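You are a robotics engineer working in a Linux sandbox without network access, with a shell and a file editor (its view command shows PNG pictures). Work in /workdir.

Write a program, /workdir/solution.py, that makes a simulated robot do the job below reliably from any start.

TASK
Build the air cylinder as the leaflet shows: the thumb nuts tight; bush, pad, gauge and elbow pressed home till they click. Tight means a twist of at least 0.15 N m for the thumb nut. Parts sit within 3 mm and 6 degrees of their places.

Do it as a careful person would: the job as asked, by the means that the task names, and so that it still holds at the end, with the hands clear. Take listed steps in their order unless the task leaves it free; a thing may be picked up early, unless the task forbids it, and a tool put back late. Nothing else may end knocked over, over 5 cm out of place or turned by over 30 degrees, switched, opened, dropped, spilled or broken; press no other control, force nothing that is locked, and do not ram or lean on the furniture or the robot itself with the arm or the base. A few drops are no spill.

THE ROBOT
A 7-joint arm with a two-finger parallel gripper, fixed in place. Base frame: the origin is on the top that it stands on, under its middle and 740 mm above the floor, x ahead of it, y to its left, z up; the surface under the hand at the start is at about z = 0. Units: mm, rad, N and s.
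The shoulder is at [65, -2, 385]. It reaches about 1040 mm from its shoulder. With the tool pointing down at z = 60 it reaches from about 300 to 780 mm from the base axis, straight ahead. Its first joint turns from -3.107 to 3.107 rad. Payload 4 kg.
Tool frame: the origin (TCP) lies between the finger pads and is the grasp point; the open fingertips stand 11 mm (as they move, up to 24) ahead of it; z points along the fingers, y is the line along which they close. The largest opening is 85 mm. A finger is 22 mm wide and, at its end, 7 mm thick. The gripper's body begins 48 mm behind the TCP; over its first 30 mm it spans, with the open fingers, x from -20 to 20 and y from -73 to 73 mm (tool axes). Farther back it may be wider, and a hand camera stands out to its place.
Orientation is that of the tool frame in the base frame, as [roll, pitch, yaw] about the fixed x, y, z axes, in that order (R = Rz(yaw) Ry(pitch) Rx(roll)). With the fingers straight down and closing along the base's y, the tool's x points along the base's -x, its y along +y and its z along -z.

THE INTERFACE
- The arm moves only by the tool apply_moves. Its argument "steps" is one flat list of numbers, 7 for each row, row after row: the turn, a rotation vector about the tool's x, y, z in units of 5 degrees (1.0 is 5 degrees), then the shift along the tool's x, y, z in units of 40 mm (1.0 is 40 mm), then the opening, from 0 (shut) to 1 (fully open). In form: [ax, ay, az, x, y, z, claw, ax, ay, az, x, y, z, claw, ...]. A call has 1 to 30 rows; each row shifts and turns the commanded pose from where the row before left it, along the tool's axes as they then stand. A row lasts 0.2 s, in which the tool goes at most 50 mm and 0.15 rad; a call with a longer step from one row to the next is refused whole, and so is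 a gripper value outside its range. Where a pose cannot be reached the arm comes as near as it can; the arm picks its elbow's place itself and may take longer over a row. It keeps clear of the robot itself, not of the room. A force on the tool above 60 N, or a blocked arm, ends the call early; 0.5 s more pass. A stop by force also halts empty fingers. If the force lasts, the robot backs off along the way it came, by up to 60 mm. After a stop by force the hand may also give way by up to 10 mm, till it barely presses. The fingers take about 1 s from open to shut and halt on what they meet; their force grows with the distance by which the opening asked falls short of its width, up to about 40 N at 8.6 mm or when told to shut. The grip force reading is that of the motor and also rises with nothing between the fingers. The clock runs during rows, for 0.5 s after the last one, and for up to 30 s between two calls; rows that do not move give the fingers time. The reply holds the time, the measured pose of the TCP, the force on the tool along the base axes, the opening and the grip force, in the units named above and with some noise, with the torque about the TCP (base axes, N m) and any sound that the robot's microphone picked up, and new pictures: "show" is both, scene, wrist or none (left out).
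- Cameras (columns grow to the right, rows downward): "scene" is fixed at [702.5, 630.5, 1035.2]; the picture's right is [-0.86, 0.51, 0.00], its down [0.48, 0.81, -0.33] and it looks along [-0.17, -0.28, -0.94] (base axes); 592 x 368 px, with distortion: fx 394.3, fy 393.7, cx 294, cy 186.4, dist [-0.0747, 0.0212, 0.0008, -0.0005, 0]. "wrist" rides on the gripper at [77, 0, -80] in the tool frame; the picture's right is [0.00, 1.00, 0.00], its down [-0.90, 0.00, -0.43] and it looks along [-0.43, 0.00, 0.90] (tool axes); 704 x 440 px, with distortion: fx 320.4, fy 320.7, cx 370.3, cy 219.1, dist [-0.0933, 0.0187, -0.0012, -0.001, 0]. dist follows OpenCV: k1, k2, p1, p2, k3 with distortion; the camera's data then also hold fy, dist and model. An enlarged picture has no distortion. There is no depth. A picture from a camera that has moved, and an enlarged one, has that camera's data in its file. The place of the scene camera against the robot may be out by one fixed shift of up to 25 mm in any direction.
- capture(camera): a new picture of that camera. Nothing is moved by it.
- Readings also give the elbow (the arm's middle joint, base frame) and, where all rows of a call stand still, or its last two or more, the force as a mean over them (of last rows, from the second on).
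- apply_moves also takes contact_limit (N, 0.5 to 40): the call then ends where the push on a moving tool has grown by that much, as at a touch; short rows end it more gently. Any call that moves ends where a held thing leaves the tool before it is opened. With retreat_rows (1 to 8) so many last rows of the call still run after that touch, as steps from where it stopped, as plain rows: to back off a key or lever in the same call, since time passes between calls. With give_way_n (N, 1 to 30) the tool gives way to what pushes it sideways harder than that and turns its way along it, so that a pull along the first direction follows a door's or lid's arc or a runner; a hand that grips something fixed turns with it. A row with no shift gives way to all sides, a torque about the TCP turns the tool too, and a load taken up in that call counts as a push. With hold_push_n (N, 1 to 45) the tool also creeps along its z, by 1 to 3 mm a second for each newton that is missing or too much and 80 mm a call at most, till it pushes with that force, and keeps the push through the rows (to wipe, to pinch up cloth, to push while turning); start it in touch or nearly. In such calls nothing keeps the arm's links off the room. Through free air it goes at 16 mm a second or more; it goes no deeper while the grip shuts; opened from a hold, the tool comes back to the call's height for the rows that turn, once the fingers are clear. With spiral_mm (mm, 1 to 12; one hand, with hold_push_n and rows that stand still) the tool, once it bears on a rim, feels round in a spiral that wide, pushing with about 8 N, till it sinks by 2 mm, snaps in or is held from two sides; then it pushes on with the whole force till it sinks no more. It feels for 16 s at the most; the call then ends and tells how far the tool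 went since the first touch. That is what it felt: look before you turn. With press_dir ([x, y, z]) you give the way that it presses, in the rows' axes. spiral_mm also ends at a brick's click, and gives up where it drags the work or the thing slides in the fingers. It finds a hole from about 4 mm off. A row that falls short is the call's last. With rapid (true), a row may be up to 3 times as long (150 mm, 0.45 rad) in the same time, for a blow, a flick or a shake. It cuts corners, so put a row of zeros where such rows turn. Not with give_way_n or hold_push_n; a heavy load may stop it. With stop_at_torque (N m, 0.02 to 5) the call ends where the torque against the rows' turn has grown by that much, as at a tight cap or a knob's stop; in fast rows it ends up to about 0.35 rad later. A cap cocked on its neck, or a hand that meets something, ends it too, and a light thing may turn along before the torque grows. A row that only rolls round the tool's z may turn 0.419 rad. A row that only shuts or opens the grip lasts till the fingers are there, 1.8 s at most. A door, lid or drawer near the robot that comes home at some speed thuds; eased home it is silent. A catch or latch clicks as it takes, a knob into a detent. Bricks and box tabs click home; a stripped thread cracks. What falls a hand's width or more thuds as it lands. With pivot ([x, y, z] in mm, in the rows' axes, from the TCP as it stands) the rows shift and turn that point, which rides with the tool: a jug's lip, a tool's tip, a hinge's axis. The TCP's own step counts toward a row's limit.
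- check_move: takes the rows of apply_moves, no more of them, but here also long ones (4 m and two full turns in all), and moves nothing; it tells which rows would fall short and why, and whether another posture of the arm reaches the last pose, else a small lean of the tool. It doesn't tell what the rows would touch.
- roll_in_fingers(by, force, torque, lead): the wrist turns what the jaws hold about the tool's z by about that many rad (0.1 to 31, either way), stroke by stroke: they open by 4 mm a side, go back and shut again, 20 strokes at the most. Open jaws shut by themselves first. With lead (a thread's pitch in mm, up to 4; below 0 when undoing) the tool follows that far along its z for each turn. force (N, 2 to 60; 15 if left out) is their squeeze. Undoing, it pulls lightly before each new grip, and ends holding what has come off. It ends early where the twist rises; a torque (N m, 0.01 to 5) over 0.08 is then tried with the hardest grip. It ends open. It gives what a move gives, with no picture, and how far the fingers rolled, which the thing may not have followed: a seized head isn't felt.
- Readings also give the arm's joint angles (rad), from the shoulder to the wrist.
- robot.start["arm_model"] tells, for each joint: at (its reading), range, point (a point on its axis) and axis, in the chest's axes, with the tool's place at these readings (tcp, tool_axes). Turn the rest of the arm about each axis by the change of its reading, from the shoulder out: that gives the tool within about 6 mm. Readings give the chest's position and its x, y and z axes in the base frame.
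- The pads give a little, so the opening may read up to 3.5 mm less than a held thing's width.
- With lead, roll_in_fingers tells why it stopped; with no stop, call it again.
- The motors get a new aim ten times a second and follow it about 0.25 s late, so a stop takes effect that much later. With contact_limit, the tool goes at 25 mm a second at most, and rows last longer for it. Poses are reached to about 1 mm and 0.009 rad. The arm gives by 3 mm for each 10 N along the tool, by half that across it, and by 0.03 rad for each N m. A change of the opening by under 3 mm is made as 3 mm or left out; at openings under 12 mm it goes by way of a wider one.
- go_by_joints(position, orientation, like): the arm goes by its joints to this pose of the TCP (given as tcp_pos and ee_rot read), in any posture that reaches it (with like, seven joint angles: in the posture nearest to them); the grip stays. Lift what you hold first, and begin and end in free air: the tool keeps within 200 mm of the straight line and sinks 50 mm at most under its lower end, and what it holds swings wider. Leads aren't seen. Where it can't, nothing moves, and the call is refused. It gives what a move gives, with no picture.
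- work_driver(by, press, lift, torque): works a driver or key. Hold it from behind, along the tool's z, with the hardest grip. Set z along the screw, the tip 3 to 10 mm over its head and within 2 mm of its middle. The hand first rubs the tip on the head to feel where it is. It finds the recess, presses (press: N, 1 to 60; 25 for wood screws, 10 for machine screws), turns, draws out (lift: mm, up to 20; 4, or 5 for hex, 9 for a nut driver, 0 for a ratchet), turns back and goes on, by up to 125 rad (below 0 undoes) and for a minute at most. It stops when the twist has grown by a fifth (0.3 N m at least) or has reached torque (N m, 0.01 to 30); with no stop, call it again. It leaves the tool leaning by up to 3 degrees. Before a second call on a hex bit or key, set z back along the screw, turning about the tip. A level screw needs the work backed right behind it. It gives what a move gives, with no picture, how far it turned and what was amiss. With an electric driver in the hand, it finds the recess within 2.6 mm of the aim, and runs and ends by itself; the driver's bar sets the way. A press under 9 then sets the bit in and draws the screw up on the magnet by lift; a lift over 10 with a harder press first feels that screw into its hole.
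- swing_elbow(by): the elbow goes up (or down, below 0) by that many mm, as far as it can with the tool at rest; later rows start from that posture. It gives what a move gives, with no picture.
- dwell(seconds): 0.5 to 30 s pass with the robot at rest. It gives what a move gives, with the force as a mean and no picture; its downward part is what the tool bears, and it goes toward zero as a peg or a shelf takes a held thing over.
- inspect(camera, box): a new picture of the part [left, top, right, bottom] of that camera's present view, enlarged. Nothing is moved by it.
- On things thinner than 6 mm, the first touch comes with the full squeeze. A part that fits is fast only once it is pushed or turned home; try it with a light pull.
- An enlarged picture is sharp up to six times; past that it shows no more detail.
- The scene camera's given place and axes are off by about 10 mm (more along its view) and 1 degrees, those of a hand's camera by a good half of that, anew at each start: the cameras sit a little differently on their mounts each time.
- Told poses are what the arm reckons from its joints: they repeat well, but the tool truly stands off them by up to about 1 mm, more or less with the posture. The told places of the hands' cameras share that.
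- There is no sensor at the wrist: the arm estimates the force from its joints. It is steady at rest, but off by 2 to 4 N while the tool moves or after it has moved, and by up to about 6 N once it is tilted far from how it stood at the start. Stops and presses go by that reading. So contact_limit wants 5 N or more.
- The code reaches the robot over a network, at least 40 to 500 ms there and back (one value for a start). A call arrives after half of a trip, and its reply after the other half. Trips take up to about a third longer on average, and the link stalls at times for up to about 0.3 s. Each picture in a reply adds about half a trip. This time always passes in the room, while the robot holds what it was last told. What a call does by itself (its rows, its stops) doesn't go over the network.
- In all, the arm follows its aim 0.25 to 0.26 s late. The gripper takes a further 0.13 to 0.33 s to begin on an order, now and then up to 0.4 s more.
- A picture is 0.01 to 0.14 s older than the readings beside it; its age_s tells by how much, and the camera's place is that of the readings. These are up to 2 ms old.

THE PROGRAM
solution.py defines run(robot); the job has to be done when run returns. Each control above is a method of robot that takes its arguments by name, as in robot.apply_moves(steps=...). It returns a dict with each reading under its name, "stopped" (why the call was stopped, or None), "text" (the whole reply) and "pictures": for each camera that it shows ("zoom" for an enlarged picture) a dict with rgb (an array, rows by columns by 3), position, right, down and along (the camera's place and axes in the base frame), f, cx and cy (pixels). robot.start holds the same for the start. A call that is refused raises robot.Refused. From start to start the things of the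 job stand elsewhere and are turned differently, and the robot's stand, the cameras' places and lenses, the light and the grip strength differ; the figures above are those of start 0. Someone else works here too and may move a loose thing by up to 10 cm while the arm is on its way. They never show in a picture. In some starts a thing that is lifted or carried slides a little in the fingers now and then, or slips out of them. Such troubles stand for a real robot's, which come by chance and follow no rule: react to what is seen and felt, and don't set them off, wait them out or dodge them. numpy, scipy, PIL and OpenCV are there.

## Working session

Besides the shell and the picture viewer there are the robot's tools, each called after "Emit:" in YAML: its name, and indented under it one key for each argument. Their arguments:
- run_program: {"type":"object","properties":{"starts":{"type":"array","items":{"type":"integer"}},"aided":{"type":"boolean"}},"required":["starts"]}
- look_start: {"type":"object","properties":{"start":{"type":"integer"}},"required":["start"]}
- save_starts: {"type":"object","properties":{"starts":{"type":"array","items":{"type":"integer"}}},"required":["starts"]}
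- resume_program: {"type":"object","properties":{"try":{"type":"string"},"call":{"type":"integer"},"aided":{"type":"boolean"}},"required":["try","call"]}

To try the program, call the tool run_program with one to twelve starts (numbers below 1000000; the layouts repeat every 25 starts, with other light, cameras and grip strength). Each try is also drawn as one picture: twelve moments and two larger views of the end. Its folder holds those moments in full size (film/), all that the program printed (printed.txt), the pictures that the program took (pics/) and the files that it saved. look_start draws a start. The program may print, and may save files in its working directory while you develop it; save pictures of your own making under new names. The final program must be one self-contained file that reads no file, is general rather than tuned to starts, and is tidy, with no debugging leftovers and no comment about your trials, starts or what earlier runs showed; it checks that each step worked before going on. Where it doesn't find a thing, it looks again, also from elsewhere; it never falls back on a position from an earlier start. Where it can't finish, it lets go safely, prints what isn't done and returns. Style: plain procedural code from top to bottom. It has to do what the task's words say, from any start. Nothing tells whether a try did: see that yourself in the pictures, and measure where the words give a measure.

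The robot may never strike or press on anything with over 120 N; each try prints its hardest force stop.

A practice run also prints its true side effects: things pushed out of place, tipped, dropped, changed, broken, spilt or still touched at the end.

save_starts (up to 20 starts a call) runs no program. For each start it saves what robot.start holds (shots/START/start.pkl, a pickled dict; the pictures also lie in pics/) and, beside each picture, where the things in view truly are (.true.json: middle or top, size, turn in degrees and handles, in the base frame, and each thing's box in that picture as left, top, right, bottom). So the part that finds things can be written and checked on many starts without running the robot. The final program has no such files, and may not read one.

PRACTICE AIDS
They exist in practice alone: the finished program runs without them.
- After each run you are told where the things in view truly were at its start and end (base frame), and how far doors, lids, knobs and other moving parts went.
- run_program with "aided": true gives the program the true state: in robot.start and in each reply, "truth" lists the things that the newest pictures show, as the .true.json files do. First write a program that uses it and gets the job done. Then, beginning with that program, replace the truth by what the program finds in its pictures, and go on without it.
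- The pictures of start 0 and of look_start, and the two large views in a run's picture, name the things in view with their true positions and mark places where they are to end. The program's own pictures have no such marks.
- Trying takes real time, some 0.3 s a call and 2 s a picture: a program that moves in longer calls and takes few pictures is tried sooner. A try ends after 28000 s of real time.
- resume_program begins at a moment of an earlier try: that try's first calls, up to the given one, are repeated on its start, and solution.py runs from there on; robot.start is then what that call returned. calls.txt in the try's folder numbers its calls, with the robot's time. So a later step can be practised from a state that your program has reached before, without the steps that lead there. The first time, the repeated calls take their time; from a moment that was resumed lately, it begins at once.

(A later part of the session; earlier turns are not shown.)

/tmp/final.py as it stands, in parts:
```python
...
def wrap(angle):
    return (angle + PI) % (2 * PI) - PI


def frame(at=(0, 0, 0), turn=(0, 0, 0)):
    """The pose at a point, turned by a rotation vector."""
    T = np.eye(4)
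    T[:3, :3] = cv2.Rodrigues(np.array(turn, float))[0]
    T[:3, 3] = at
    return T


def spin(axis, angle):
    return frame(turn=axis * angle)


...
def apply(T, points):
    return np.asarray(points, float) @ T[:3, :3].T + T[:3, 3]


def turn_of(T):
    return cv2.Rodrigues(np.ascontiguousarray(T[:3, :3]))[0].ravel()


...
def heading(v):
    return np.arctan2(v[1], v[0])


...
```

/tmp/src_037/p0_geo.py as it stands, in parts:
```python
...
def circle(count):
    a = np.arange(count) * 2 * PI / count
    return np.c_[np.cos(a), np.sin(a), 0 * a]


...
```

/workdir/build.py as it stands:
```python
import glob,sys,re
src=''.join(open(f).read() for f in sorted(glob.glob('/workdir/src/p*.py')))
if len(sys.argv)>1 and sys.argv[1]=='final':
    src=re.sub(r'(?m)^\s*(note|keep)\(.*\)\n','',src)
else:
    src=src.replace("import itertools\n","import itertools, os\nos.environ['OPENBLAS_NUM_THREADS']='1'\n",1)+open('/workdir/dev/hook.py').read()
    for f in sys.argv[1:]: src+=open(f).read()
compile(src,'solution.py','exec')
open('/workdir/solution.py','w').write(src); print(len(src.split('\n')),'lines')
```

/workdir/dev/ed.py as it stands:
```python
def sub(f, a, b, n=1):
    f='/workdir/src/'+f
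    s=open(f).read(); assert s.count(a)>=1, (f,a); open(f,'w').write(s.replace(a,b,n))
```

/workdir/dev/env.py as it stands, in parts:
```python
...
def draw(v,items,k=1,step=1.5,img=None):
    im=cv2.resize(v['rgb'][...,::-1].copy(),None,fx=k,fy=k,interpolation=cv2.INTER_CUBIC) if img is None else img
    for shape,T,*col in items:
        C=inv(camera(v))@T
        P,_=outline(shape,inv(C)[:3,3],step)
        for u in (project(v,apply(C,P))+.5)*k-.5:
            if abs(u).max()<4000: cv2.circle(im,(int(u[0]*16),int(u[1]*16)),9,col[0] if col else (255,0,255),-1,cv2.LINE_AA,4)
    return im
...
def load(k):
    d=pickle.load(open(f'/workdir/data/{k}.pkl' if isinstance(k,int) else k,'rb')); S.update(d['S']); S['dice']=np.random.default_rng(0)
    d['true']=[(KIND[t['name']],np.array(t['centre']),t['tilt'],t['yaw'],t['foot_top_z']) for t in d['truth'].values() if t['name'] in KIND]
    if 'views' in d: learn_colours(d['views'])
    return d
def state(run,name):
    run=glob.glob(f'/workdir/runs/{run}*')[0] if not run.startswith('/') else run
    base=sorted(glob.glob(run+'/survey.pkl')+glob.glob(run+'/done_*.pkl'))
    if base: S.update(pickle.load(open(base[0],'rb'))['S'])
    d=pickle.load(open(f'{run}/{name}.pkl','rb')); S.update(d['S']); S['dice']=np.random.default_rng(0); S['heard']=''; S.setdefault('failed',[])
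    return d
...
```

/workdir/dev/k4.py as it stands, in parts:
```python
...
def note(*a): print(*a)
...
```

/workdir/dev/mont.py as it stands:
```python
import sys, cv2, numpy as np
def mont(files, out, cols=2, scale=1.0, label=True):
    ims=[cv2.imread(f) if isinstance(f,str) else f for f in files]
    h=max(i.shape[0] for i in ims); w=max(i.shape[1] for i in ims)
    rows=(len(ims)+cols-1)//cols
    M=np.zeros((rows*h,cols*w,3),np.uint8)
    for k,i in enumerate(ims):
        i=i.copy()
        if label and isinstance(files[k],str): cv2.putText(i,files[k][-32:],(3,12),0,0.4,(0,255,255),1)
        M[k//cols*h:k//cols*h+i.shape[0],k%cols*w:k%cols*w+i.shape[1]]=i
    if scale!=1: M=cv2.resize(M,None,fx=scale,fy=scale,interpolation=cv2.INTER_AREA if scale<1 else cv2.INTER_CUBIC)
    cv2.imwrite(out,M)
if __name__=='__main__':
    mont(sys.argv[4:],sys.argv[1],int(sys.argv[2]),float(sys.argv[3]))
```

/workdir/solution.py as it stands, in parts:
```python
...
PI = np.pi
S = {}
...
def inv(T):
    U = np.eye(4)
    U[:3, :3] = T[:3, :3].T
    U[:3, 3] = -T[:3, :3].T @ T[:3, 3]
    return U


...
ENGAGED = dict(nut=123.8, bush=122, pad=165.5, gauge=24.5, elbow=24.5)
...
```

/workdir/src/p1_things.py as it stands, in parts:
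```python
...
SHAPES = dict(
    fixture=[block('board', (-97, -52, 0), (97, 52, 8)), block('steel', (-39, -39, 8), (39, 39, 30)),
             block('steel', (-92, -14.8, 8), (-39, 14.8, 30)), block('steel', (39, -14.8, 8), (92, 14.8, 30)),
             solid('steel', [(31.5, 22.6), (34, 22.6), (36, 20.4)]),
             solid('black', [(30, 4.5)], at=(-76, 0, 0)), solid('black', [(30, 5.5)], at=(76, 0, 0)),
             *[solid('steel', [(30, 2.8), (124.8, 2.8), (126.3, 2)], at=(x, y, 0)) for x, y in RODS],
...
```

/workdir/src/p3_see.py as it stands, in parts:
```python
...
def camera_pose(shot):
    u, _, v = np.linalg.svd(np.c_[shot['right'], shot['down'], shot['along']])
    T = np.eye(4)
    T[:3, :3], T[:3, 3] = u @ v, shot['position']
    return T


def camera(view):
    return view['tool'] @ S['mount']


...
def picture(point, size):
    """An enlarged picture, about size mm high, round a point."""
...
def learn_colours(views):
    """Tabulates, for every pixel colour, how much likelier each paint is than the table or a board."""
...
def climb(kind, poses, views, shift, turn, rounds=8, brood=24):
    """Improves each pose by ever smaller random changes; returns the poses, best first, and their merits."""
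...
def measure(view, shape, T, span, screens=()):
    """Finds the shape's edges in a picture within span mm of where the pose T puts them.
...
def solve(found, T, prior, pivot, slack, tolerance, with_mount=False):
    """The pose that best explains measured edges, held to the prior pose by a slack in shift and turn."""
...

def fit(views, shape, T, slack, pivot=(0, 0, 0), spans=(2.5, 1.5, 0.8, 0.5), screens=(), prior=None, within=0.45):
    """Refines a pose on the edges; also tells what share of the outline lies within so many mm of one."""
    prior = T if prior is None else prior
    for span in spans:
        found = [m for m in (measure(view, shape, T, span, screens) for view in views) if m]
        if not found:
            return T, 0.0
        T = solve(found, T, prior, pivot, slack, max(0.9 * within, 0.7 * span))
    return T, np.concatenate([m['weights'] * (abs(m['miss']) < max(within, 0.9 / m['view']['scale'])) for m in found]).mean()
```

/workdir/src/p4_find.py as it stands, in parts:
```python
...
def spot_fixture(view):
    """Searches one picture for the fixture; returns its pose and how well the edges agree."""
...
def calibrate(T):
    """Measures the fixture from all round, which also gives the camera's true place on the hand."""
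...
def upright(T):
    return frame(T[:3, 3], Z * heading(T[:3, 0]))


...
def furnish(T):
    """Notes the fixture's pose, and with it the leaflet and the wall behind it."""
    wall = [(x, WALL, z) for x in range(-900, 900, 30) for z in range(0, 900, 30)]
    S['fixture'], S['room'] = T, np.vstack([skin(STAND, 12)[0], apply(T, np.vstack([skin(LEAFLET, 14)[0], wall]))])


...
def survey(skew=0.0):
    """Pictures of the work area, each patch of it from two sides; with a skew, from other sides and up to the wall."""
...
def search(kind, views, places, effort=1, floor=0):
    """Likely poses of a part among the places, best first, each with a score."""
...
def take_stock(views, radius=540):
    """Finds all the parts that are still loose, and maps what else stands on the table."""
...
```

```bash
cd /workdir && grep -c stock runs/042_start319/log.txt; grep stock runs/042_start319/log.txt | cut -c1-70 | head -12; cat > dev/k5.py <<'EOF'
exec(open('/workdir/dev/env.py').read())
d=state('042_start319','survey'); views=d['views']
print('mount',(inv(S['told mount'])@S['mount'])[:3,3],np.degrees(turn_of(inv(S['told mount'])@S['mount'])))
print('fixture',S['fixture'][:3,3],np.degrees(turn_of(S['fixture'])))
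rgb = np.vstack([v['rgb'][::3, ::3].reshape(-1, 3) for v in views]) + 8.0
hue = np.log(rgb[:, [0, 2]] / rgb[:, 1:2])
green = (hue.sum(1) < -0.19) & (hue[:, 0] < 0.04) & (hue[:, 1] > -0.45) & (rgb[:, 1] > 50)
print(green.mean(),np.median(rgb[green],0),len(views))
ims=[cv2.resize(v['rgb'][...,::-1],(440,275)) for v in views[4:13]]
cv2.imwrite('/tmp/p.png',np.vstack([np.hstack(ims[i:i+3]) for i in (0,3,6)]))
EOF
python3 dev/k5.py
```

```text
27
[52 107s] stock nut 1.27 [884.6  72.8  13.6] 18.05
[52 107s] stock cap 1.10 [694.9 278.4  24.4] 8.40
[52 107s] stock nut 1.00 [978.6 537.3   8.5] 72.76
[52 107s] stock pad 0.96 [597.6 377.4   9.3] 3.47
[52 107s] stock nut 0.96 [822.7 364.9  16.8] 17.07
[52 107s] stock barrel 0.95 [350.6  96.4  34.5] 1.17
[52 107s] stock bush 0.93 [1108.6   77.9   13.2] 69.31
[52 107s] stock nut 0.92 [974.3 492.8  11.6] 105.53
[52 107s] stock spring 0.88 [768.5 527.   23.5] 98.54
[52 107s] stock gauge 0.82 [717.4 106.1  20.1] 1.72
[131 280s] stock nut 1.15 [883.8  69.8  15.1] 1.04
[131 280s] stock spring 1.09 [1104.7  644.4   32.4] 43.55
mount [4.19 2.99 7.64] [ 0.5  -1.03  2.63]
fixture [569.66 227.44   0.9 ] [ 0.    0.   -2.68]
0.48120148073605523 [107. 125. 101.] 16
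```

View /tmp/p.png

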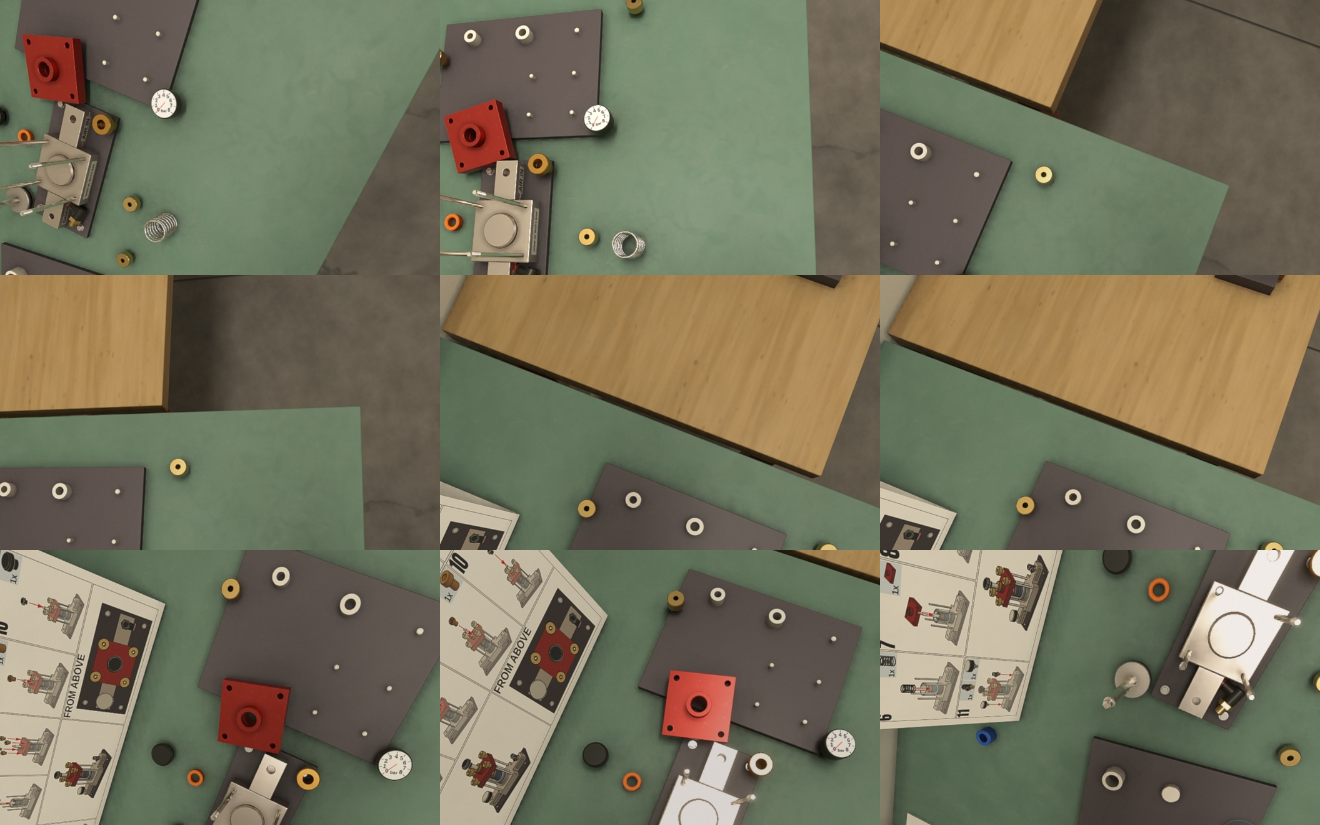

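```bash
cd /workdir && sed -n '1,/^def survey/p' src/p4_find.py | head -120; cat > dev/k6.py <<'EOF'
exec(open('/workdir/dev/env.py').read())
import re
for run in sorted(glob.glob('/workdir/runs/03[6-9]*')+glob.glob('/workdir/runs/04*')):
    if not os.path.exists(run+'/survey.pkl'): continue
    s=pickle.load(open(run+'/survey.pkl','rb'))['S']; M=inv(s['told mount'])@s['mount']; y=np.degrees(heading(s['fixture'][:3,0]))
    e=(y+22.5)%45-22.5; p=re.search(r'ports (.*)',open(run+'/log.txt').read())[1]
    print(f"{run[-3:]} {e:.2f} z{s['fixture'][2,3]:.1f} r{np.degrees(turn_of(M))[2]:.1f} {p}",end=' | ')
EOF
python3 dev/k6.py; ls runs/042_start319/pics | head -20 | tr '\n' ' '
```

```text
# ---------------------------------------------------------------- finding the fixture

def ground_points(view, rows, columns, level):
    """Where pixels of a coarse picture lie, if they show something at that height."""
    small, eye = coarse(view), camera(view)
    rays = np.c_[np.c_[columns, rows] - small['centre'], np.full(len(rows), small['f'])] @ eye[:3, :3].T
    return eye[:3, 3] + rays * ((level - eye[2, 3]) / rays[:, 2].clip(None, -1))[:, None]


def spot_fixture(view):
    """Searches one picture for the fixture; returns its pose and how well the edges agree."""
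    steel = S['odds'][NAMES.index('steel')][coarse(view)['code']].astype(np.float32)
    spots = ground_points(view, *np.nonzero(cv2.blur(steel, (25, 25)) > -0.2), 30)
    spots = np.unique(np.round(spots[:, :2] / 9), axis=0) * 9
    if len(spots) < 4:
        return np.eye(4), 0.0
    best = []
    for yaw in np.arange(20) * PI / 20:
        poses = np.tile(spin(Z, yaw), (len(spots), 1, 1))
        poses[:, :2, 3] = spots
        best += list(poses[np.argsort(-merit('fixture', poses, [view]))[:2]])
    poses, _ = climb('fixture', np.array(best), [view], (5, 5, 5), (0, 0, 0.08), rounds=10)
    return max((fit([view], SHAPES['fixture'], T, (9, 9, 15, 0.01, 0.01, 0.1)) for T in poses[:3]), key=lambda f: f[1])


def find_fixture(scene):
    """Looks round the middle of the scene camera's view till the fixture is seen."""
    centre = scene['position'] - scene['along'] * scene['position'][2] / scene['along'][2]
    eye = centre + 500 * unit(Z - scene['along'])
    for offset in [np.zeros(3), *230 * circle(6)]:
        point = centre + offset
        if look_from(point, eye - point, np.linalg.norm(eye - point)):
            view = picture(point, 460)
            if learn_colours([view]):
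                T, agreement = spot_fixture(view)
                note('fixture', T[:3, 3], agreement)
                if agreement > 0.5:
                    return T
    raise RuntimeError('the fixture was not found')


def calibrate(T):
    """Measures the fixture from all round, which also gives the camera's true place on the hand."""
    found, shape = [], SHAPES['fixture']
    for roll, way in zip((-2, -2, 0, 0, 2, 2)[::1 if S['joints'][6] < 0 else -1], circle(6)[[0, 3, 1, 4, 2, 5]]):
        point = apply(T, (0, 0, 40))
        if not look_from(point, Z + 0.4 * way, 330, roll):
            continue
        view = picture(point, 230)
        start = np.array([T] * 6)
        guess = climb('fixture', start, [view], (3, 3, 5) if len(found) > 2 else (7, 7, 9), (0, 0, 0.02), 12)[0][0]
        own, agreement = fit([view], shape, guess, (9, 9, 15, 0.01, 0.01, 0.05))
        note('view', own[:3, 3], agreement)
        if agreement > 0.4:
            found.append(measure(view, shape, own, 0.6))
            for tolerance in (30, 10, 3, 1, 0.5) if len(found) > 2 else ():
                T = solve(found, T, upright(T), (0, 0, 0), (30, 30, 30, 1e-3, 1e-3, 0.1), tolerance, with_mount=True)
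            T = T if len(found) > 2 else upright(own)
    if len(found) < 4:
        raise RuntimeError('the fixture could not be measured')
    return upright(T), [m['view'] for m in found]


def upright(T):
    return frame(T[:3, 3], Z * heading(T[:3, 0]))


def facing_leaflet(T, scene):
    """Of the fixture's two ways round, the one that has the white leaflet behind it in the scene picture."""
    face = np.array([(x, 245 + 0.4 * z, z) for x in range(-180, 181, 20) for z in range(10, 200, 20)])
    lens = dict(f=scene['f'], centre=(scene['cx'], scene['cy']))

    def whiteness(U):
        uv = project(lens, apply(inv(camera_pose(scene)) @ U, face)).astype(np.float32)
        return cv2.remap(scene['rgb'], uv[None], None, cv2.INTER_NEAREST).min(2).mean()

    note('white', whiteness(T), whiteness(T @ spin(Z, PI)))
    return max(T, T @ spin(Z, PI), key=whiteness)


def facing_ports(T, views):
    """Of the fixture's two ways round, the one with the narrower port on the left."""
    ports = [s for s in SHAPES['fixture'] if s['colour'] == 'black']

    def agreement(U):
        return fit(views, ports, U, [1e-3] * 6, spans=(0.6,), screens=moved(SHAPES['fixture'], U))[1]

    note('ports', agreement(T), agreement(T @ spin(Z, PI)))
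    return T @ spin(Z, PI) if agreement(T @ spin(Z, PI)) > agreement(T) + 0.15 else T


def furnish(T):
    """Notes the fixture's pose, and with it the leaflet and the wall behind it."""
    wall = [(x, WALL, z) for x in range(-900, 900, 30) for z in range(0, 900, 30)]
    S['fixture'], S['room'] = T, np.vstack([skin(STAND, 12)[0], apply(T, np.vstack([skin(LEAFLET, 14)[0], wall]))])


# ---------------------------------------------------------------- finding the parts

def survey(skew=0.0):
200 -0.14 z0.8 r-0.3 0.72 0.22 | 201 -0.01 z-0.3 r0.6 0.87 0.18 | 202 -0.07 z-0.3 r0.4 0.82 0.16 | 203 0.06 z-0.1 r0.4 0.87 0.14 | 205 -0.07 z0.1 r-0.1 0.23 0.85 | 208 0.19 z-0.0 r-1.1 0.84 0.16 | 214 0.08 z-0.1 r-0.0 0.87 0.16 | 215 0.15 z-0.2 r-0.5 0.78 0.22 | 218 0.06 z-0.4 r0.2 0.67 0.24 | 221 -0.01 z-0.0 r-0.1 0.83 0.13 | 204 0.06 z-0.3 r0.6 0.82 0.21 | 209 0.07 z-0.3 r-0.1 0.88 0.16 | 210 -0.10 z0.2 r-0.5 0.91 0.18 | 211 -0.06 z-0.1 r-0.1 0.85 0.18 | 213 -0.11 z-0.1 r0.1 0.81 0.16 | 217 -0.12 z0.0 r0.1 0.86 0.17 | 219 0.05 z-0.4 r-0.1 0.73 0.18 | 220 -0.09 z-0.1 r0.0 0.80 0.20 | 222 -0.74 z-0.3 r1.3 0.60 0.28 | 223 0.20 z-0.8 r0.0 0.77 0.26 | 240 0.04 z-0.3 r-0.2 0.83 0.18 | 243 -0.23 z0.6 r0.1 0.71 0.22 | 250 -0.33 z-0.3 r0.5 0.72 0.31 | 251 0.08 z-0.5 r0.2 0.88 0.16 | 253 0.05 z-0.4 r0.1 0.79 0.20 | 255 -0.08 z-0.4 r-0.4 0.85 0.21 | 256 -0.21 z-0.1 r0.0 0.85 0.19 | 257 -0.14 z-0.2 r0.1 0.89 0.16 | 258 0.04 z-0.1 r-0.2 0.88 0.18 | 261 0.03 z-0.7 r-0.2 0.87 0.20 | 262 -0.27 z0.1 r0.2 0.62 0.27 | 268 -0.00 z-0.4 r0.0 0.84 0.19 | 269 -0.01 z0.1 r-0.4 0.88 0.15 | 273 0.03 z0.4 r-0.4 0.64 0.29 | 277 -0.16 z0.2 r-0.1 0.82 0.19 | 279 -0.80 z0.3 r0.9 0.58 0.29 | 284 0.18 z0.2 r0.5 0.86 0.18 | 285 0.04 z-0.1 r-0.2 0.82 0.20 | 288 0.18 z-0.2 r-0.1 0.84 0.13 | 289 0.03 z0.0 r0.3 0.81 0.16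 | 290 -0.01 z0.3 r0.8 0.86 0.19 | 291 -0.09 z-0.0 r0.1 0.83 0.16 | 292 -0.01 z-0.8 r0.4 0.86 0.22 | 295 -0.00 z-0.2 r0.2 0.86 0.25 | 296 -0.15 z0.1 r-0.3 0.85 0.15 | 297 0.05 z-0.1 r0.6 0.84 0.19 | 300 0.02 z-0.1 r0.4 0.82 0.17 | 301 -0.14 z0.0 r0.7 0.83 0.19 | 302 -0.15 z-0.2 r-0.0 0.79 0.22 | 303 0.16 z-0.5 r0.1 0.86 0.17 | 304 0.81 z0.1 r-0.9 0.59 0.28 | 305 -0.12 z0.1 r0.0 0.86 0.15 | 306 -0.06 z-0.1 r0.0 0.85 0.21 | 307 0.15 z-0.2 r-0.4 0.89 0.15 | 308 0.05 z0.0 r-0.2 0.90 0.17 | 309 -0.03 z0.1 r0.2 0.81 0.15 | 310 0.28 z-0.2 r-0.7 0.81 0.18 | 311 -0.13 z0.2 r-0.0 0.71 0.24 | 312 0.15 z-0.4 r-0.4 0.89 0.12 | 313 0.19 z-0.9 r0.2 0.77 0.12 | 314 -0.13 z-0.1 r0.3 0.82 0.19 | 315 0.24 z1.7 r-0.7 0.72 0.20 | 316 -0.06 z-0.2 r-0.3 0.76 0.24 | 317 -0.02 z-0.2 r0.1 0.87 0.17 | 318 0.07 z-1.0 r0.2 0.79 0.15 | 319 -2.68 z0.9 r2.6 0.69 0.30 | 320 0.07 z-0.1 r0.2 0.77 0.24 | 321 0.07 z-0.0 r0.2 0.89 0.18 | 322 -0.01 z-0.2 r0.2 0.84 0.17 | 323 -0.27 z-1.1 r0.0 0.86 0.18 | 000_scene.json 000_scene.png 000_wrist.json 000_wrist.png 004_zoom.json 004_zoom.png 009_zoom.json 009_zoom.png 012_zoom.json 012_zoom.png 016_zoom.json 016_zoom.png 019_zoom.json 019_zoom.png 023_zoom.json 023_zoom.png 027_zoom.json 027_zoom.png 029_zoom.json 029_zoom.png 
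```

```bash
cd /workdir && cat runs/042_start319/pics/009_zoom.json | head -c 600; echo; cat > dev/k7.py <<'EOF'
exec(open('/workdir/dev/env.py').read())
import re
from multiprocessing import Pool
cv2.setNumThreads(1)
def shots(run):
    s=pickle.load(open(run+'/survey.pkl','rb'))['S']; S.update(s); S['dice']=np.random.default_rng(0); S['mount']=S['told mount'].copy()
    log=open(run+'/log.txt').read(); nf=len(re.findall(r'\] fixture ',log)); nv=len(re.findall(r'\] view ',log))
    out=[]
    for f in sorted(glob.glob(run+'/pics/*_zoom.png'),key=lambda f:int(os.path.basename(f).split('_')[0]))[:nf+nv]:
        j=json.load(open(f[:-3]+'json')); j=j.get('camera',j); C=camera_pose(j)
        dist=np.linalg.norm(C[:3,3]-apply(s['fixture'],40*Z))
        out.append(dict(tool=C@inv(S['told mount']),rgb=cv2.imread(f)[...,::-1].copy(),f=j['f'],centre=np.array([j['cx'],j['cy']]),scale=j['f']/dist,width=85.0))
    return s,out[nf-1],out[nf:]
def job(run):
    global look_from,picture
    s,first,views=shots(run)
    learn_colours([first]); T=upright(spot_fixture(first)[0])
    if abs(wrap(heading(T[:3,0])-heading(s['fixture'][:3,0])))>1.5: T=T@spin(Z,PI)
    it=iter(views); n=iter(range(6))
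    look_from=lambda *a: next(n)<len(views); picture=lambda *a: next(it)
    t0=time.time(); T,vs=calibrate(T); M=inv(S['told mount'])@S['mount']
    ag=[fit([v],SHAPES['fixture'],T,[1e-4]*6,spans=(0.6,))[1] for v in views]
    return run[-3:],(np.degrees(heading(T[:3,0]))+22.5)%45-22.5,T[2,3],np.degrees(turn_of(M)),np.array(ag),M[:3,3],T[:2,3],time.time()-t0
if __name__=='__main__':
    runs=[r for r in sorted(glob.glob('/workdir/runs/03[6-9]*')+glob.glob('/workdir/runs/04*')) if os.path.exists(r+'/survey.pkl') and (len(sys.argv)<2 or r[-3:] in sys.argv[1:])]
    with Pool(2) as p: out=p.map(job,runs,2)
    print('yaw sd %.3f z sd %.2f agree %.3f'%(np.std([o[1] for o in out]),np.std([o[2] for o in out]),np.mean([o[4].mean() for o in out])),'t',np.mean([o[-1] for o in out]))
    for o in out:
        if abs(o[1])>0.3 or abs(o[2])>1.2 or len(sys.argv)>1: print(o[0],'%.2f z%.1f'%o[1:3],*o[3:7])
EOF
time python3 dev/k7.py 319 222 279 304 315 320
```

```text
{"position": [690.4, 228.6, 357.0], "right": [-0.3565, -0.9237, 0.1407], "down": [-0.7665, 0.3751, 0.5213], "along": [-0.5343, 0.078, -0.8417], "f": 585.0, "cx": 349.6, "cy": 349.3, "age_s": 0.023}
yaw sd 1.113 z sd 0.68 agree 0.571 t 0.9110455910364786
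222 -0.74 z-0.3 [-0.1   0.08  1.28] [0.31 0.39 0.57 0.67 0.64 0.43] [ 1.02 -2.2  -2.13] [531.46 274.04]
279 -0.80 z0.3 [ 0.34 -0.11  0.91] [0.62 0.32 0.61 0.63 0.65 0.42] [-3.63  4.46 -0.97] [420.06 275.07]
304 0.81 z0.1 [-0.15  0.33 -0.89] [0.55 0.45 0.62 0.57 0.65 0.41] [-2.03 -1.53 -5.83] [419.11 277.19]
315 0.24 z1.7 [-0.41  0.64 -0.68] [0.41 0.41 0.71 0.5  0.76 0.69] [-2.34  0.5   9.47] [528.29 172.67]
319 -2.66 z0.9 [ 0.5  -1.02  2.62] [0.71 0.37 0.65 0.61 0.67 0.44] [4.16 2.99 7.62] [569.65 227.44]
320 0.07 z-0.1 [ 0.04 -0.19  0.22] [0.71 0.76 0.63 0.69 0.63 0.69] [  2.7   -5.66 -12.15] [520.73 276.38]
real	0m8.445s
user	0m14.703s
sys	0m0.320s
```

```bash
cd /workdir && cat > /tmp/e.py <<'EOF'
exec(open('/workdir/dev/ed.py').read())
sub('p4_find.py','''        raise RuntimeError('the fixture could not be measured')
    return upright(T), [m['view'] for m in found]
''','''        raise RuntimeError('the fixture could not be measured')
    views = [m['view'] for m in found]
    for span in (3, 2, 2, 1.4, 1.4, 1, 1, 0.6, 0.6):
        found = [m for m in (measure(view, shape, T, span) for view in views) if m]
        T = solve(found, T, upright(T), (0, 0, 0), (30, 30, 30, 1e-3, 1e-3, 0.1), 0.7 * span, with_mount=True)
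    return upright(T), views
''')
EOF
python3 /tmp/e.py; python3 dev/k7.py 319 222 279 304 315 320; cat > /tmp/t.py <<'EOF'
exec(open('/workdir/dev/k7.py').read().split("if __name__")[0])
s,first,views=shots('/workdir/runs/042_start319')
learn_colours([first]); T=frame((570.5,227.3,0))
ims=[]
for v in views:
    guess = climb('fixture', np.array([T]*6), [v], (7, 7, 9), (0, 0, 0.02), 12)[0][0]
    own,a=fit([v],SHAPES['fixture'],guess,(9, 9, 15, 0.01, 0.01, 0.05))
    print(own[:3,3],np.degrees(turn_of(own)),a,camera(v)[:3,3]-T[:3,3],camera(v)[:3,0])
    ims.append(cv2.resize(draw(v,[(SHAPES['fixture'],own)],1,2.5),(560,350),interpolation=cv2.INTER_AREA))
cv2.imwrite('/tmp/p.png',np.vstack([np.hstack(ims[i:i+2]) for i in (0,2,4)]))
EOF
python3 /tmp/t.py
```

```text
yaw sd 1.177 z sd 0.95 agree 0.573 t 1.5236403942108154
222 -0.88 z-0.2 [-0.06 -0.01  1.38] [0.34 0.35 0.65 0.66 0.62 0.42] [ 1.34 -2.   -2.04] [531.57 274.02]
279 -0.88 z0.2 [ 0.36 -0.18  0.96] [0.61 0.32 0.61 0.63 0.65 0.42] [-3.39  4.59 -0.93] [420.14 275.09]
304 0.82 z0.1 [-0.17  0.39 -0.9 ] [0.57 0.43 0.63 0.56 0.68 0.4 ] [-2.32 -1.56 -6.07] [419.02 277.19]
315 0.17 z2.5 [-0.37  0.69 -0.6 ] [0.28 0.61 0.7  0.49 0.74 0.71] [-2.98  1.19  8.31] [528.12 172.72]
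319 -2.85 z1.0 [ 0.47 -1.16  2.75] [0.69 0.37 0.66 0.59 0.67 0.45] [4.78 2.82 7.49] [569.64 227.45]
320 0.10 z-0.0 [ 0.04 -0.18  0.21] [0.72 0.76 0.63 0.68 0.63 0.68] [  2.64  -5.69 -12.06] [520.72 276.38]
[574.05 229.11   7.59] [0.69 0.16 0.05] 0.73094577 [119.9   1.3 357. ] [-0.36 -0.92  0.14]
[568.28 227.31   7.59] [0.27 0.25 0.27] 0.791924 [-118.7    2.5  353.9] [-0. -1. -0.]
[570.09 231.99   6.72] [ 0.39  0.61 -0.01] 0.672357 [ 58.6 106.8 353.1] [ 0.72 -0.69  0.1 ]
[570.63 224.92   7.66] [ 0.41 -0.28  0.18] 0.6994081 [ -59.7 -104.5  356.1] [-0.68 -0.65 -0.35]
[566.15 228.59   7.22] [-0.37  0.22  0.14] 0.6728858 [-69.6 105.7 352.7] [ 0.4   0.89 -0.22]
[571.31 226.52   9.27] [0.04 0.16 0.37] 0.697558 [  57.5 -104.   355.1] [ 0.98  0.02 -0.18]
```

```bash
cd /workdir && head -20 src/p0_geo.py && grep -n "solve(\|with_mount" src/*.py | grep -v linalg; cat > dev/k8.py <<'EOF'
exec(open('/workdir/dev/k7.py').read().split("if __name__")[0])
def job2(run):
    s,first,views=shots(run); learn_colours([first]); T=s['fixture']; out=[]
    S['mount']=s['mount']
    for v in views:
        guess = climb('fixture', np.array([T]*6), [v], (3, 3, 5), (0, 0, 0.02), 12)[0][0]
        own,a=fit([v],SHAPES['fixture'],guess,(9, 9, 15, 0.01, 0.01, 0.05))
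        own,a=fit([v],SHAPES['fixture'],own,(9, 9, 15, 0.01, 0.01, 0.05))
        out.append((v['tool'],inv(camera(v))@own,a))
    loads=[]
    for f in glob.glob(run+'/load*.pkl'):
        d=pickle.load(open(f,'rb'))
        if d['kind']=='nut' and abs(d['grip'][2,2]+1)<0.04: loads.append(apply(d['found'],15*Z))
    return dict(run=run[-3:],T=T,mount=s['mount'],told=s['told mount'],views=out,loads=loads)
runs=[r for r in sorted(glob.glob('/workdir/runs/03[6-9]*')+glob.glob('/workdir/runs/04*')) if os.path.exists(r+'/survey.pkl')]
with Pool(2) as p: out=p.map(job2,runs,2)
pickle.dump(out,open('/tmp/k8.pkl','wb'))
EOF
time python3 dev/k8.py; cat > dev/k9.py <<'EOF'
exec(open('/workdir/dev/env.py').read())
from scipy.optimize import least_squares
D=pickle.load(open('/tmp/k8.pkl','rb'))
def rec(d,st,sz,sr,sy,pz,loss,pr=0.01):
    T=d['T']
    def poses(x): return d['told'] @ frame(x[:3], x[3:6]/100), T @ frame(x[6:9], Z * x[9]/100)
    def misfit(x):
        mount, U = poses(x)
        offs = [inv(U) @ tool @ mount @ seen for tool, seen,a in d['views'] if a>0.4]
        return np.concatenate([x[:6] / (5, 5, 10, pr*100, pr*100, pr*100), *[np.r_[(apply(off, pz*Z) - pz*Z) / (st,st,sz), turn_of(off) / (sr, sr, sy)] for off in offs]])
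    return poses(least_squares(misfit, np.zeros(10), loss=loss).x)
def report(name,R):
    yaw=np.array([(np.degrees(heading(T[:3,0]))+22.5)%45-22.5 for M,T in R]); z=np.array([T[2,3] for M,T in R])
    y=np.array([np.mean([apply(M@inv(d['mount']),p)[1] for p in d['loads']]) for d,(M,T) in zip(D,R) if d['loads']])
    lay={}
    for d,(M,T) in zip(D,R): lay.setdefault(tuple(np.round(d['T'][:2,3]/25+.2)),[]).append(T[:2,3])
    xy=np.vstack([np.array(v)-np.mean(v,0) for v in lay.values() if len(v)>2])
    print(f'{name:40s} yaw sd {yaw.std():.2f} max {abs(yaw).max():.2f} | z {z.mean():.2f} sd {z.std():.2f} max {abs(z).max():.1f} | hand y sd {y.std():.2f} max {abs(y).max():.1f} | xy sd {xy.std():.2f} max {abs(xy).max():.1f}')
report('old',[(d['mount'],d['T']) for d in D])
for a in [(.7,.7,.005,.002,30,'linear'),(.7,.7,.003,.002,30,'linear'),(.4,.7,.003,.001,30,'linear'),(.4,.4,.002,.001,30,'linear'),(1,1,.002,.002,30,'linear'),(.7,.7,.003,.002,30,'soft_l1'),(.7,1.2,.003,.002,30,'linear',0.007),(.3,.5,.005,.003,30,'linear')]:
    report(str(a),[rec(d,*a) for d in D])
EOF
python3 dev/k9.py
```

```text
"""Builds the air cylinder: finds the fixture and the parts with the hand camera, then fits them in the leaflet's order.

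Lengths are in mm. A pose is a 4 x 4 matrix. A shape is a list of solids, each turned or drawn along its own z.
"""
import itertools

import cv2
import numpy as np
from scipy.spatial import cKDTree

X, Y, Z = np.eye(3)
PI = np.pi
S = {}


# ---------------------------------------------------------------- poses

def unit(v):
    return v / (np.linalg.norm(v, axis=-1, keepdims=True) + 1e-12)

src/p3_see.py:239:def solve(found, T, prior, pivot, slack, tolerance, with_mount=False):
src/p3_see.py:241:    stiffness = 1 / np.r_[slack, [10, 10, 20, 0.03, 0.03, 0.03] if with_mount else [1e-6] * 6] ** 2
src/p3_see.py:255:        if with_mount:
src/p3_see.py:267:        T = solve(found, T, prior, pivot, slack, max(0.9 * within, 0.7 * span))
src/p4_find.py:57:                T = solve(found, T, upright(T), (0, 0, 0), (30, 30, 30, 1e-3, 1e-3, 0.1), tolerance, with_mount=True)
src/p4_find.py:64:        T = solve(found, T, upright(T), (0, 0, 0), (30, 30, 30, 1e-3, 1e-3, 0.1), 0.7 * span, with_mount=True)
old                                      yaw sd 0.38 max 2.68 | z -0.11 sd 0.41 max 1.7 | hand y sd 0.42 max 1.7 | xy sd 1.83 max 6.9
(0.7, 0.7, 0.005, 0.002, 30, 'linear')   yaw sd 0.14 max 0.34 | z -0.10 sd 0.40 max 1.4 | hand y sd 0.38 max 1.1 | xy sd 1.81 max 6.7
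(0.7, 0.7, 0.003, 0.002, 30, 'linear')   yaw sd 0.12 max 0.35 | z -0.10 sd 0.40 max 1.4 | hand y sd 0.38 max 1.2 | xy sd 1.81 max 6.7
(0.4, 0.7, 0.003, 0.001, 30, 'linear')   yaw sd 0.13 max 0.44 | z -0.11 sd 0.39 max 1.3 | hand y sd 0.36 max 0.9 | xy sd 1.81 max 6.7
(0.4, 0.4, 0.002, 0.001, 30, 'linear')   yaw sd 0.12 max 0.40 | z -0.11 sd 0.40 max 1.3 | hand y sd 0.38 max 1.1 | xy sd 1.81 max 6.7
(1, 1, 0.002, 0.002, 30, 'linear')       yaw sd 0.11 max 0.34 | z -0.09 sd 0.41 max 1.4 | hand y sd 0.38 max 1.2 | xy sd 1.81 max 6.7
(0.7, 0.7, 0.003, 0.002, 30, 'soft_l1')  yaw sd 0.12 max 0.36 | z -0.12 sd 0.41 max 1.6 | hand y sd 0.38 max 1.1 | xy sd 1.81 max 6.7
(0.7, 1.2, 0.003, 0.002, 30, 'linear', 0.007) yaw sd 0.13 max 0.32 | z -0.11 sd 0.40 max 1.3 | hand y sd 0.37 max 1.0 | xy sd 1.81 max 6.7
(0.3, 0.5, 0.005, 0.003, 30, 'linear')   yaw sd 0.19 max 0.71 | z -0.12 sd 0.39 max 1.3 | hand y sd 0.39 max 1.0 | xy sd 1.81 max 6.7
real	0m49.392s
user	1m28.791s
sys	0m2.894s
```

```bash
cd /workdir && python3 - <<'EOF'
import re
p='/workdir/src/p4_find.py'; s=open(p).read()
a=s.index('def calibrate(T):'); b=s.index('def upright(T):')
s=s[:a]+'''def reconcile(views, sightings, T):
    """The camera's place on the hand and the fixture's pose that best explain how the camera saw the fixture each time."""
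    def poses(x):
        return S['told mount'] @ frame(x[:3], x[3:6] / 100), T @ frame(x[6:9], Z * x[9] / 100)

    def misfit(x):
        mount, fixture = poses(x)
        offs = [inv(fixture) @ view['tool'] @ mount @ seen for view, seen in zip(views, sightings)]
        errors = [np.r_[apply(off, 30 * Z) - 30 * Z, turn_of(off)] / (0.5, 0.5, 0.8, 0.003, 0.003, 0.0015) for off in offs]
        return np.concatenate([x[:6] / (5, 5, 10, 0.8, 0.8, 0.8), *errors])

    return poses(least_squares(misfit, np.zeros(10), loss='soft_l1', f_scale=2).x)


def calibrate(T):
    """Measures the fixture from all round, which also gives the camera's true place on the hand."""
    views, sightings = [], []
    for roll, way in zip((-2, -2, 0, 0, 2, 2)[::1 if S['joints'][6] < 0 else -1], circle(6)[[0, 3, 1, 4, 2, 5]]):
        point = apply(T, (0, 0, 40))
        if not look_from(point, Z + 0.4 * way, 330, roll):
            continue
        view = picture(point, 230)
        own = climb('fixture', np.array([T] * 6), [view], (3, 3, 5) if len(views) > 2 else (7, 7, 9), (0, 0, 0.02), 12)[0][0]
        for _ in range(2):
            own, agreement = fit([view], SHAPES['fixture'], own, (9, 9, 15, 0.01, 0.01, 0.05))
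        note('view', own[:3, 3], agreement)
        if agreement > 0.5:
            views.append(view)
            sightings.append(inv(camera(view)) @ own)
            S['mount'], T = reconcile(views, sightings, upright(own))
    if len(views) < 4:
        raise RuntimeError('the fixture could not be measured')
    return T, views


'''+s[b:]
open(p,'w').write(s)
p='/workdir/src/p3_see.py'; s=open(p).read()
a=s.index('def solve('); b=s.index('def fit(')
s=s[:a]+'''def solve(found, T, prior, pivot, slack, tolerance):
    """The pose that best explains measured edges, held to the prior pose by a slack in shift and turn."""
    stiffness = 1 / np.square(slack)
    for _ in range(4):
        centre = apply(T, pivot)
        H = np.diag(stiffness)
        g = stiffness * np.r_[centre - apply(prior, pivot), turn_of(T @ inv(prior))]
        for m in found:
            eye, P = camera(m['view']), apply(T, m['points'])
            N = m['planes'] @ eye[:3, :3].T
            m['miss'] = (m['planes'] * apply(inv(eye), P)).sum(1)
            J = np.c_[N, np.cross(P - centre, N)]
            w = m['weights'] * m['trust'] / (1 + (m['miss'] / tolerance) ** 2) ** 2
            H, g = H + J.T @ (J * w[:, None]), g + J.T @ (w * m['miss'])
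        x = -np.linalg.solve(H, g)
        T = frame(centre + x[:3], x[3:]) @ frame(-centre) @ T
    return T


'''+s[b:]
open(p,'w').write(s)
p='/workdir/src/p0_geo.py'; s=open(p).read()
s=s.replace("from scipy.spatial import cKDTree","from scipy.optimize import least_squares\nfrom scipy.spatial import cKDTree")
open(p,'w').write(s)
EOF
grep -n "prior=" src/*.py | grep -v "def "; python3 -c "
import pickle,numpy as np
D=pickle.load(open('/tmp/k8.pkl','rb')); print(np.sort([a for d in D for _,_,a in d['views']])[:12].round(2))"; time python3 dev/k7.py; python3 dev/k7.py 319 222 315
```

```text
[0.59 0.61 0.62 0.62 0.63 0.63 0.64 0.64 0.64 0.64 0.64 0.64]
yaw sd 0.128 z sd 0.39 agree 0.683 t 1.4068355219704765
222 0.33 z-0.3 [-0.43  0.44  0.31] [0.34 0.34 0.5  0.65 0.64 0.55] [ 0.13 -4.01 -2.53] [531.22 273.89]
273 -0.32 z0.4 [0.16 0.61 0.05] [0.59 0.47 0.68 0.5  0.56 0.49] [-1.38  2.72 -4.13] [469.62 276.13]
315 -0.20 z1.4 [-0.39  0.24 -0.41] [0.52 0.31 0.72 0.49 0.74 0.67] [-0.22  0.54  9.72] [528.45 172.65]
319 -0.35 z0.8 [0.18 0.28 0.64] [0.34 0.32 0.4  0.71 0.61 0.39] [-1.16  0.97  7.78] [569.8  227.29]
yaw sd 0.291 z sd 0.70 agree 0.513 t 1.2562601566314697
222 0.33 z-0.3 [-0.43  0.44  0.31] [0.34 0.34 0.5  0.65 0.64 0.55] [ 0.13 -4.01 -2.53] [531.22 273.89]
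315 -0.20 z1.4 [-0.39  0.24 -0.41] [0.52 0.31 0.72 0.49 0.74 0.67] [-0.22  0.54  9.72] [528.45 172.65]
319 -0.35 z0.8 [0.18 0.28 0.64] [0.34 0.32 0.4  0.71 0.61 0.39] [-1.16  0.97  7.78] [569.8  227.29]
real	1m30.999s
user	2m55.375s
sys	0m1.700s
```

```bash
cd /workdir && cat > /tmp/e.py <<'EOF'
exec(open('/workdir/dev/ed.py').read())
sub('p3_see.py','screens=(), prior=None, within=0.45):','screens=(), within=0.45):')
sub('p3_see.py','    prior = T if prior is None else prior\n','    prior = T\n')
EOF
python3 /tmp/e.py; cat > /tmp/t.py <<'EOF'
exec(open('/workdir/dev/k7.py').read().split("if __name__")[0])
run='/workdir/runs/042_start319'
o=job(run); M=S['mount']; T=frame((*o[6],o[2]),Z*np.radians(o[1]))
d=state(run,'survey'); S['mount']=M; furnish(T); S['things']=[dict(kind='fixture',pose=T,fitted=True)]; S['mistaken']=[]
views=[{k:v for k,v in w.items() if k!='coarse'} for w in d['views']]; learn_colours(views)
def note(*a): print(a[1],'%.2f'%a[2],np.round(a[3]),end='; ')
take_stock(views)
EOF
python3 /tmp/t.py; echo; grep -h "TROUBLE\|not brought" -B14 runs/042_start317/log.txt | grep -v "no route" | cut -c1-140 | head -22; for r in runs/041* runs/042*; do echo -n "$(echo $r | tail -c4):$(grep -c 'stock barrel\|stock piston\|stock tube' $r/log.txt)/$(grep -c 'spiral to' $r/log.txt)/$(grep -c 'load elbow' $r/log.txt) "; done
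```

```text
pad 1.67 [596. 371.  11.]; nut 1.64 [821. 354.  21.]; nut 1.52 [882.  66.  12.]; nut 1.52 [565. 117.  13.]; ring 1.51 [583. 319.   7.]; cap 1.51 [698. 275.  28.]; spring 1.50 [555.  62.  23.]; tube 1.45 [316. 479.  11.]; gauge 1.38 [712. 106.  18.]; nut 1.36 [475. 102.  11.]; piston 1.31 [482. 307.  25.]; barrel 1.23 [350.  92.  35.]; bush 1.20 [656. 183.  22.]; elbow 0.86 [506. 194.  18.]; 
[98 230s] lined [0.4 0.1 0.4] F [-0.6 -0.1 -0.4]
[99 234s] lowered to 45.59 of 36 off [0.8 0.5] F [0.  0.1 3.9]
[104 239s] load piston 0.43 0.52 shift [-0.2 -0.  -0. ] turn [ 0.2 -0.2  0. ] w 11.60
[107 242s] lined [-0.2  0.1 -0.3] F [-0.1 -0.5 -0.2]
[108 247s] lowered to 45.85 of 36 off [0.9 0.8] F [-0.9 -2.1  1.2]
[111 250s] load piston 0.40 0.49 shift [ 2.   0.2 -2.2] turn [ 0.1 -1.6  0. ] w 11.60
[114 253s] lined [0.3 0.6 0.1] F [0.8 0.  0.4]
[115 257s] lowered to 47.66 of 36 off [0.4 1.3] F [0.3 0.2 0.9]
[119 261s] load piston 0.41 0.49 shift [ 1.4 -0.  -1.5] turn [ 0.1 -1.4  0. ] w 11.60
[121 264s] lined [ 0.3  0.6 -0. ] F [-1.2 -0.7 -0.9]
[122 268s] lowered to 49.71 of 36 off [1.4 1.6] F [-0.5  0.1  1.4]
[125 270s] load piston 0.50 0.54 shift [-0.7 -0.1  1.4] turn [-0.3  0.8 -0. ] w 11.60
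[126 272s] lined [ 0.3 -0.1 -0.2] F [ 0.9 -0.5 -1.6]
[127 276s] lowered to 48.31 of 36 off [-0.8  0.5] F [-0.5 -1.2  2.8]
[128 278s] TROUBLE the piston was not brought into its seat
[130 284s] load piston 0.43 0.54 shift [-8.8 -0.1 10.4] turn [ 0.   4.6 -0. ] w 11.60
[139 296s] locate piston 95.50 [1.52, 1.35]
[139 296s]   at 1.53 [136.6 474.1   0. ] tilt 0.08 low -0.00 moved [ 0.7 -2.3 -3.5]
[139 296s] plan seat 1.32 12 [0, 0] 51.70
[141 300s] pick piston agree 0.60 merit 0.78 shift [ 0.1 -0.1 -0.4] open 26
[144 304s] gripped 11.60 of 12 off [-0.3 -0.3  0.1] 32.90
[147 308s]   < apply_moves stopped in row 5: the held thing left the tool; the commanded pose is now the measured one q [ 1.4  0.6 -0.   1.6
300:3/1/3 301:3/2/3 302:3/2/2 303:3/0/3 304:3/0/2 305:3/2/3 306:3/0/3 307:3/1/3 308:3/1/3 309:3/5/4 310:3/0/2 311:3/2/3 312:3/4/2 313:3/0/4 314:3/4/3 315:3/2/7 316:3/3/2 317:3/1/2 318:3/6/5 319:2/0/0 320:3/1/3 321:3/1/3 322:6/3/2 323:3/0/3 
```

```bash
cd /workdir && python3 build.py && python3 -m pyflakes solution.py 2>/dev/null | head -5; awk 'length>127' src/*.py | grep -v "note(\|keep(" | head
```

```text
2143 lines
```

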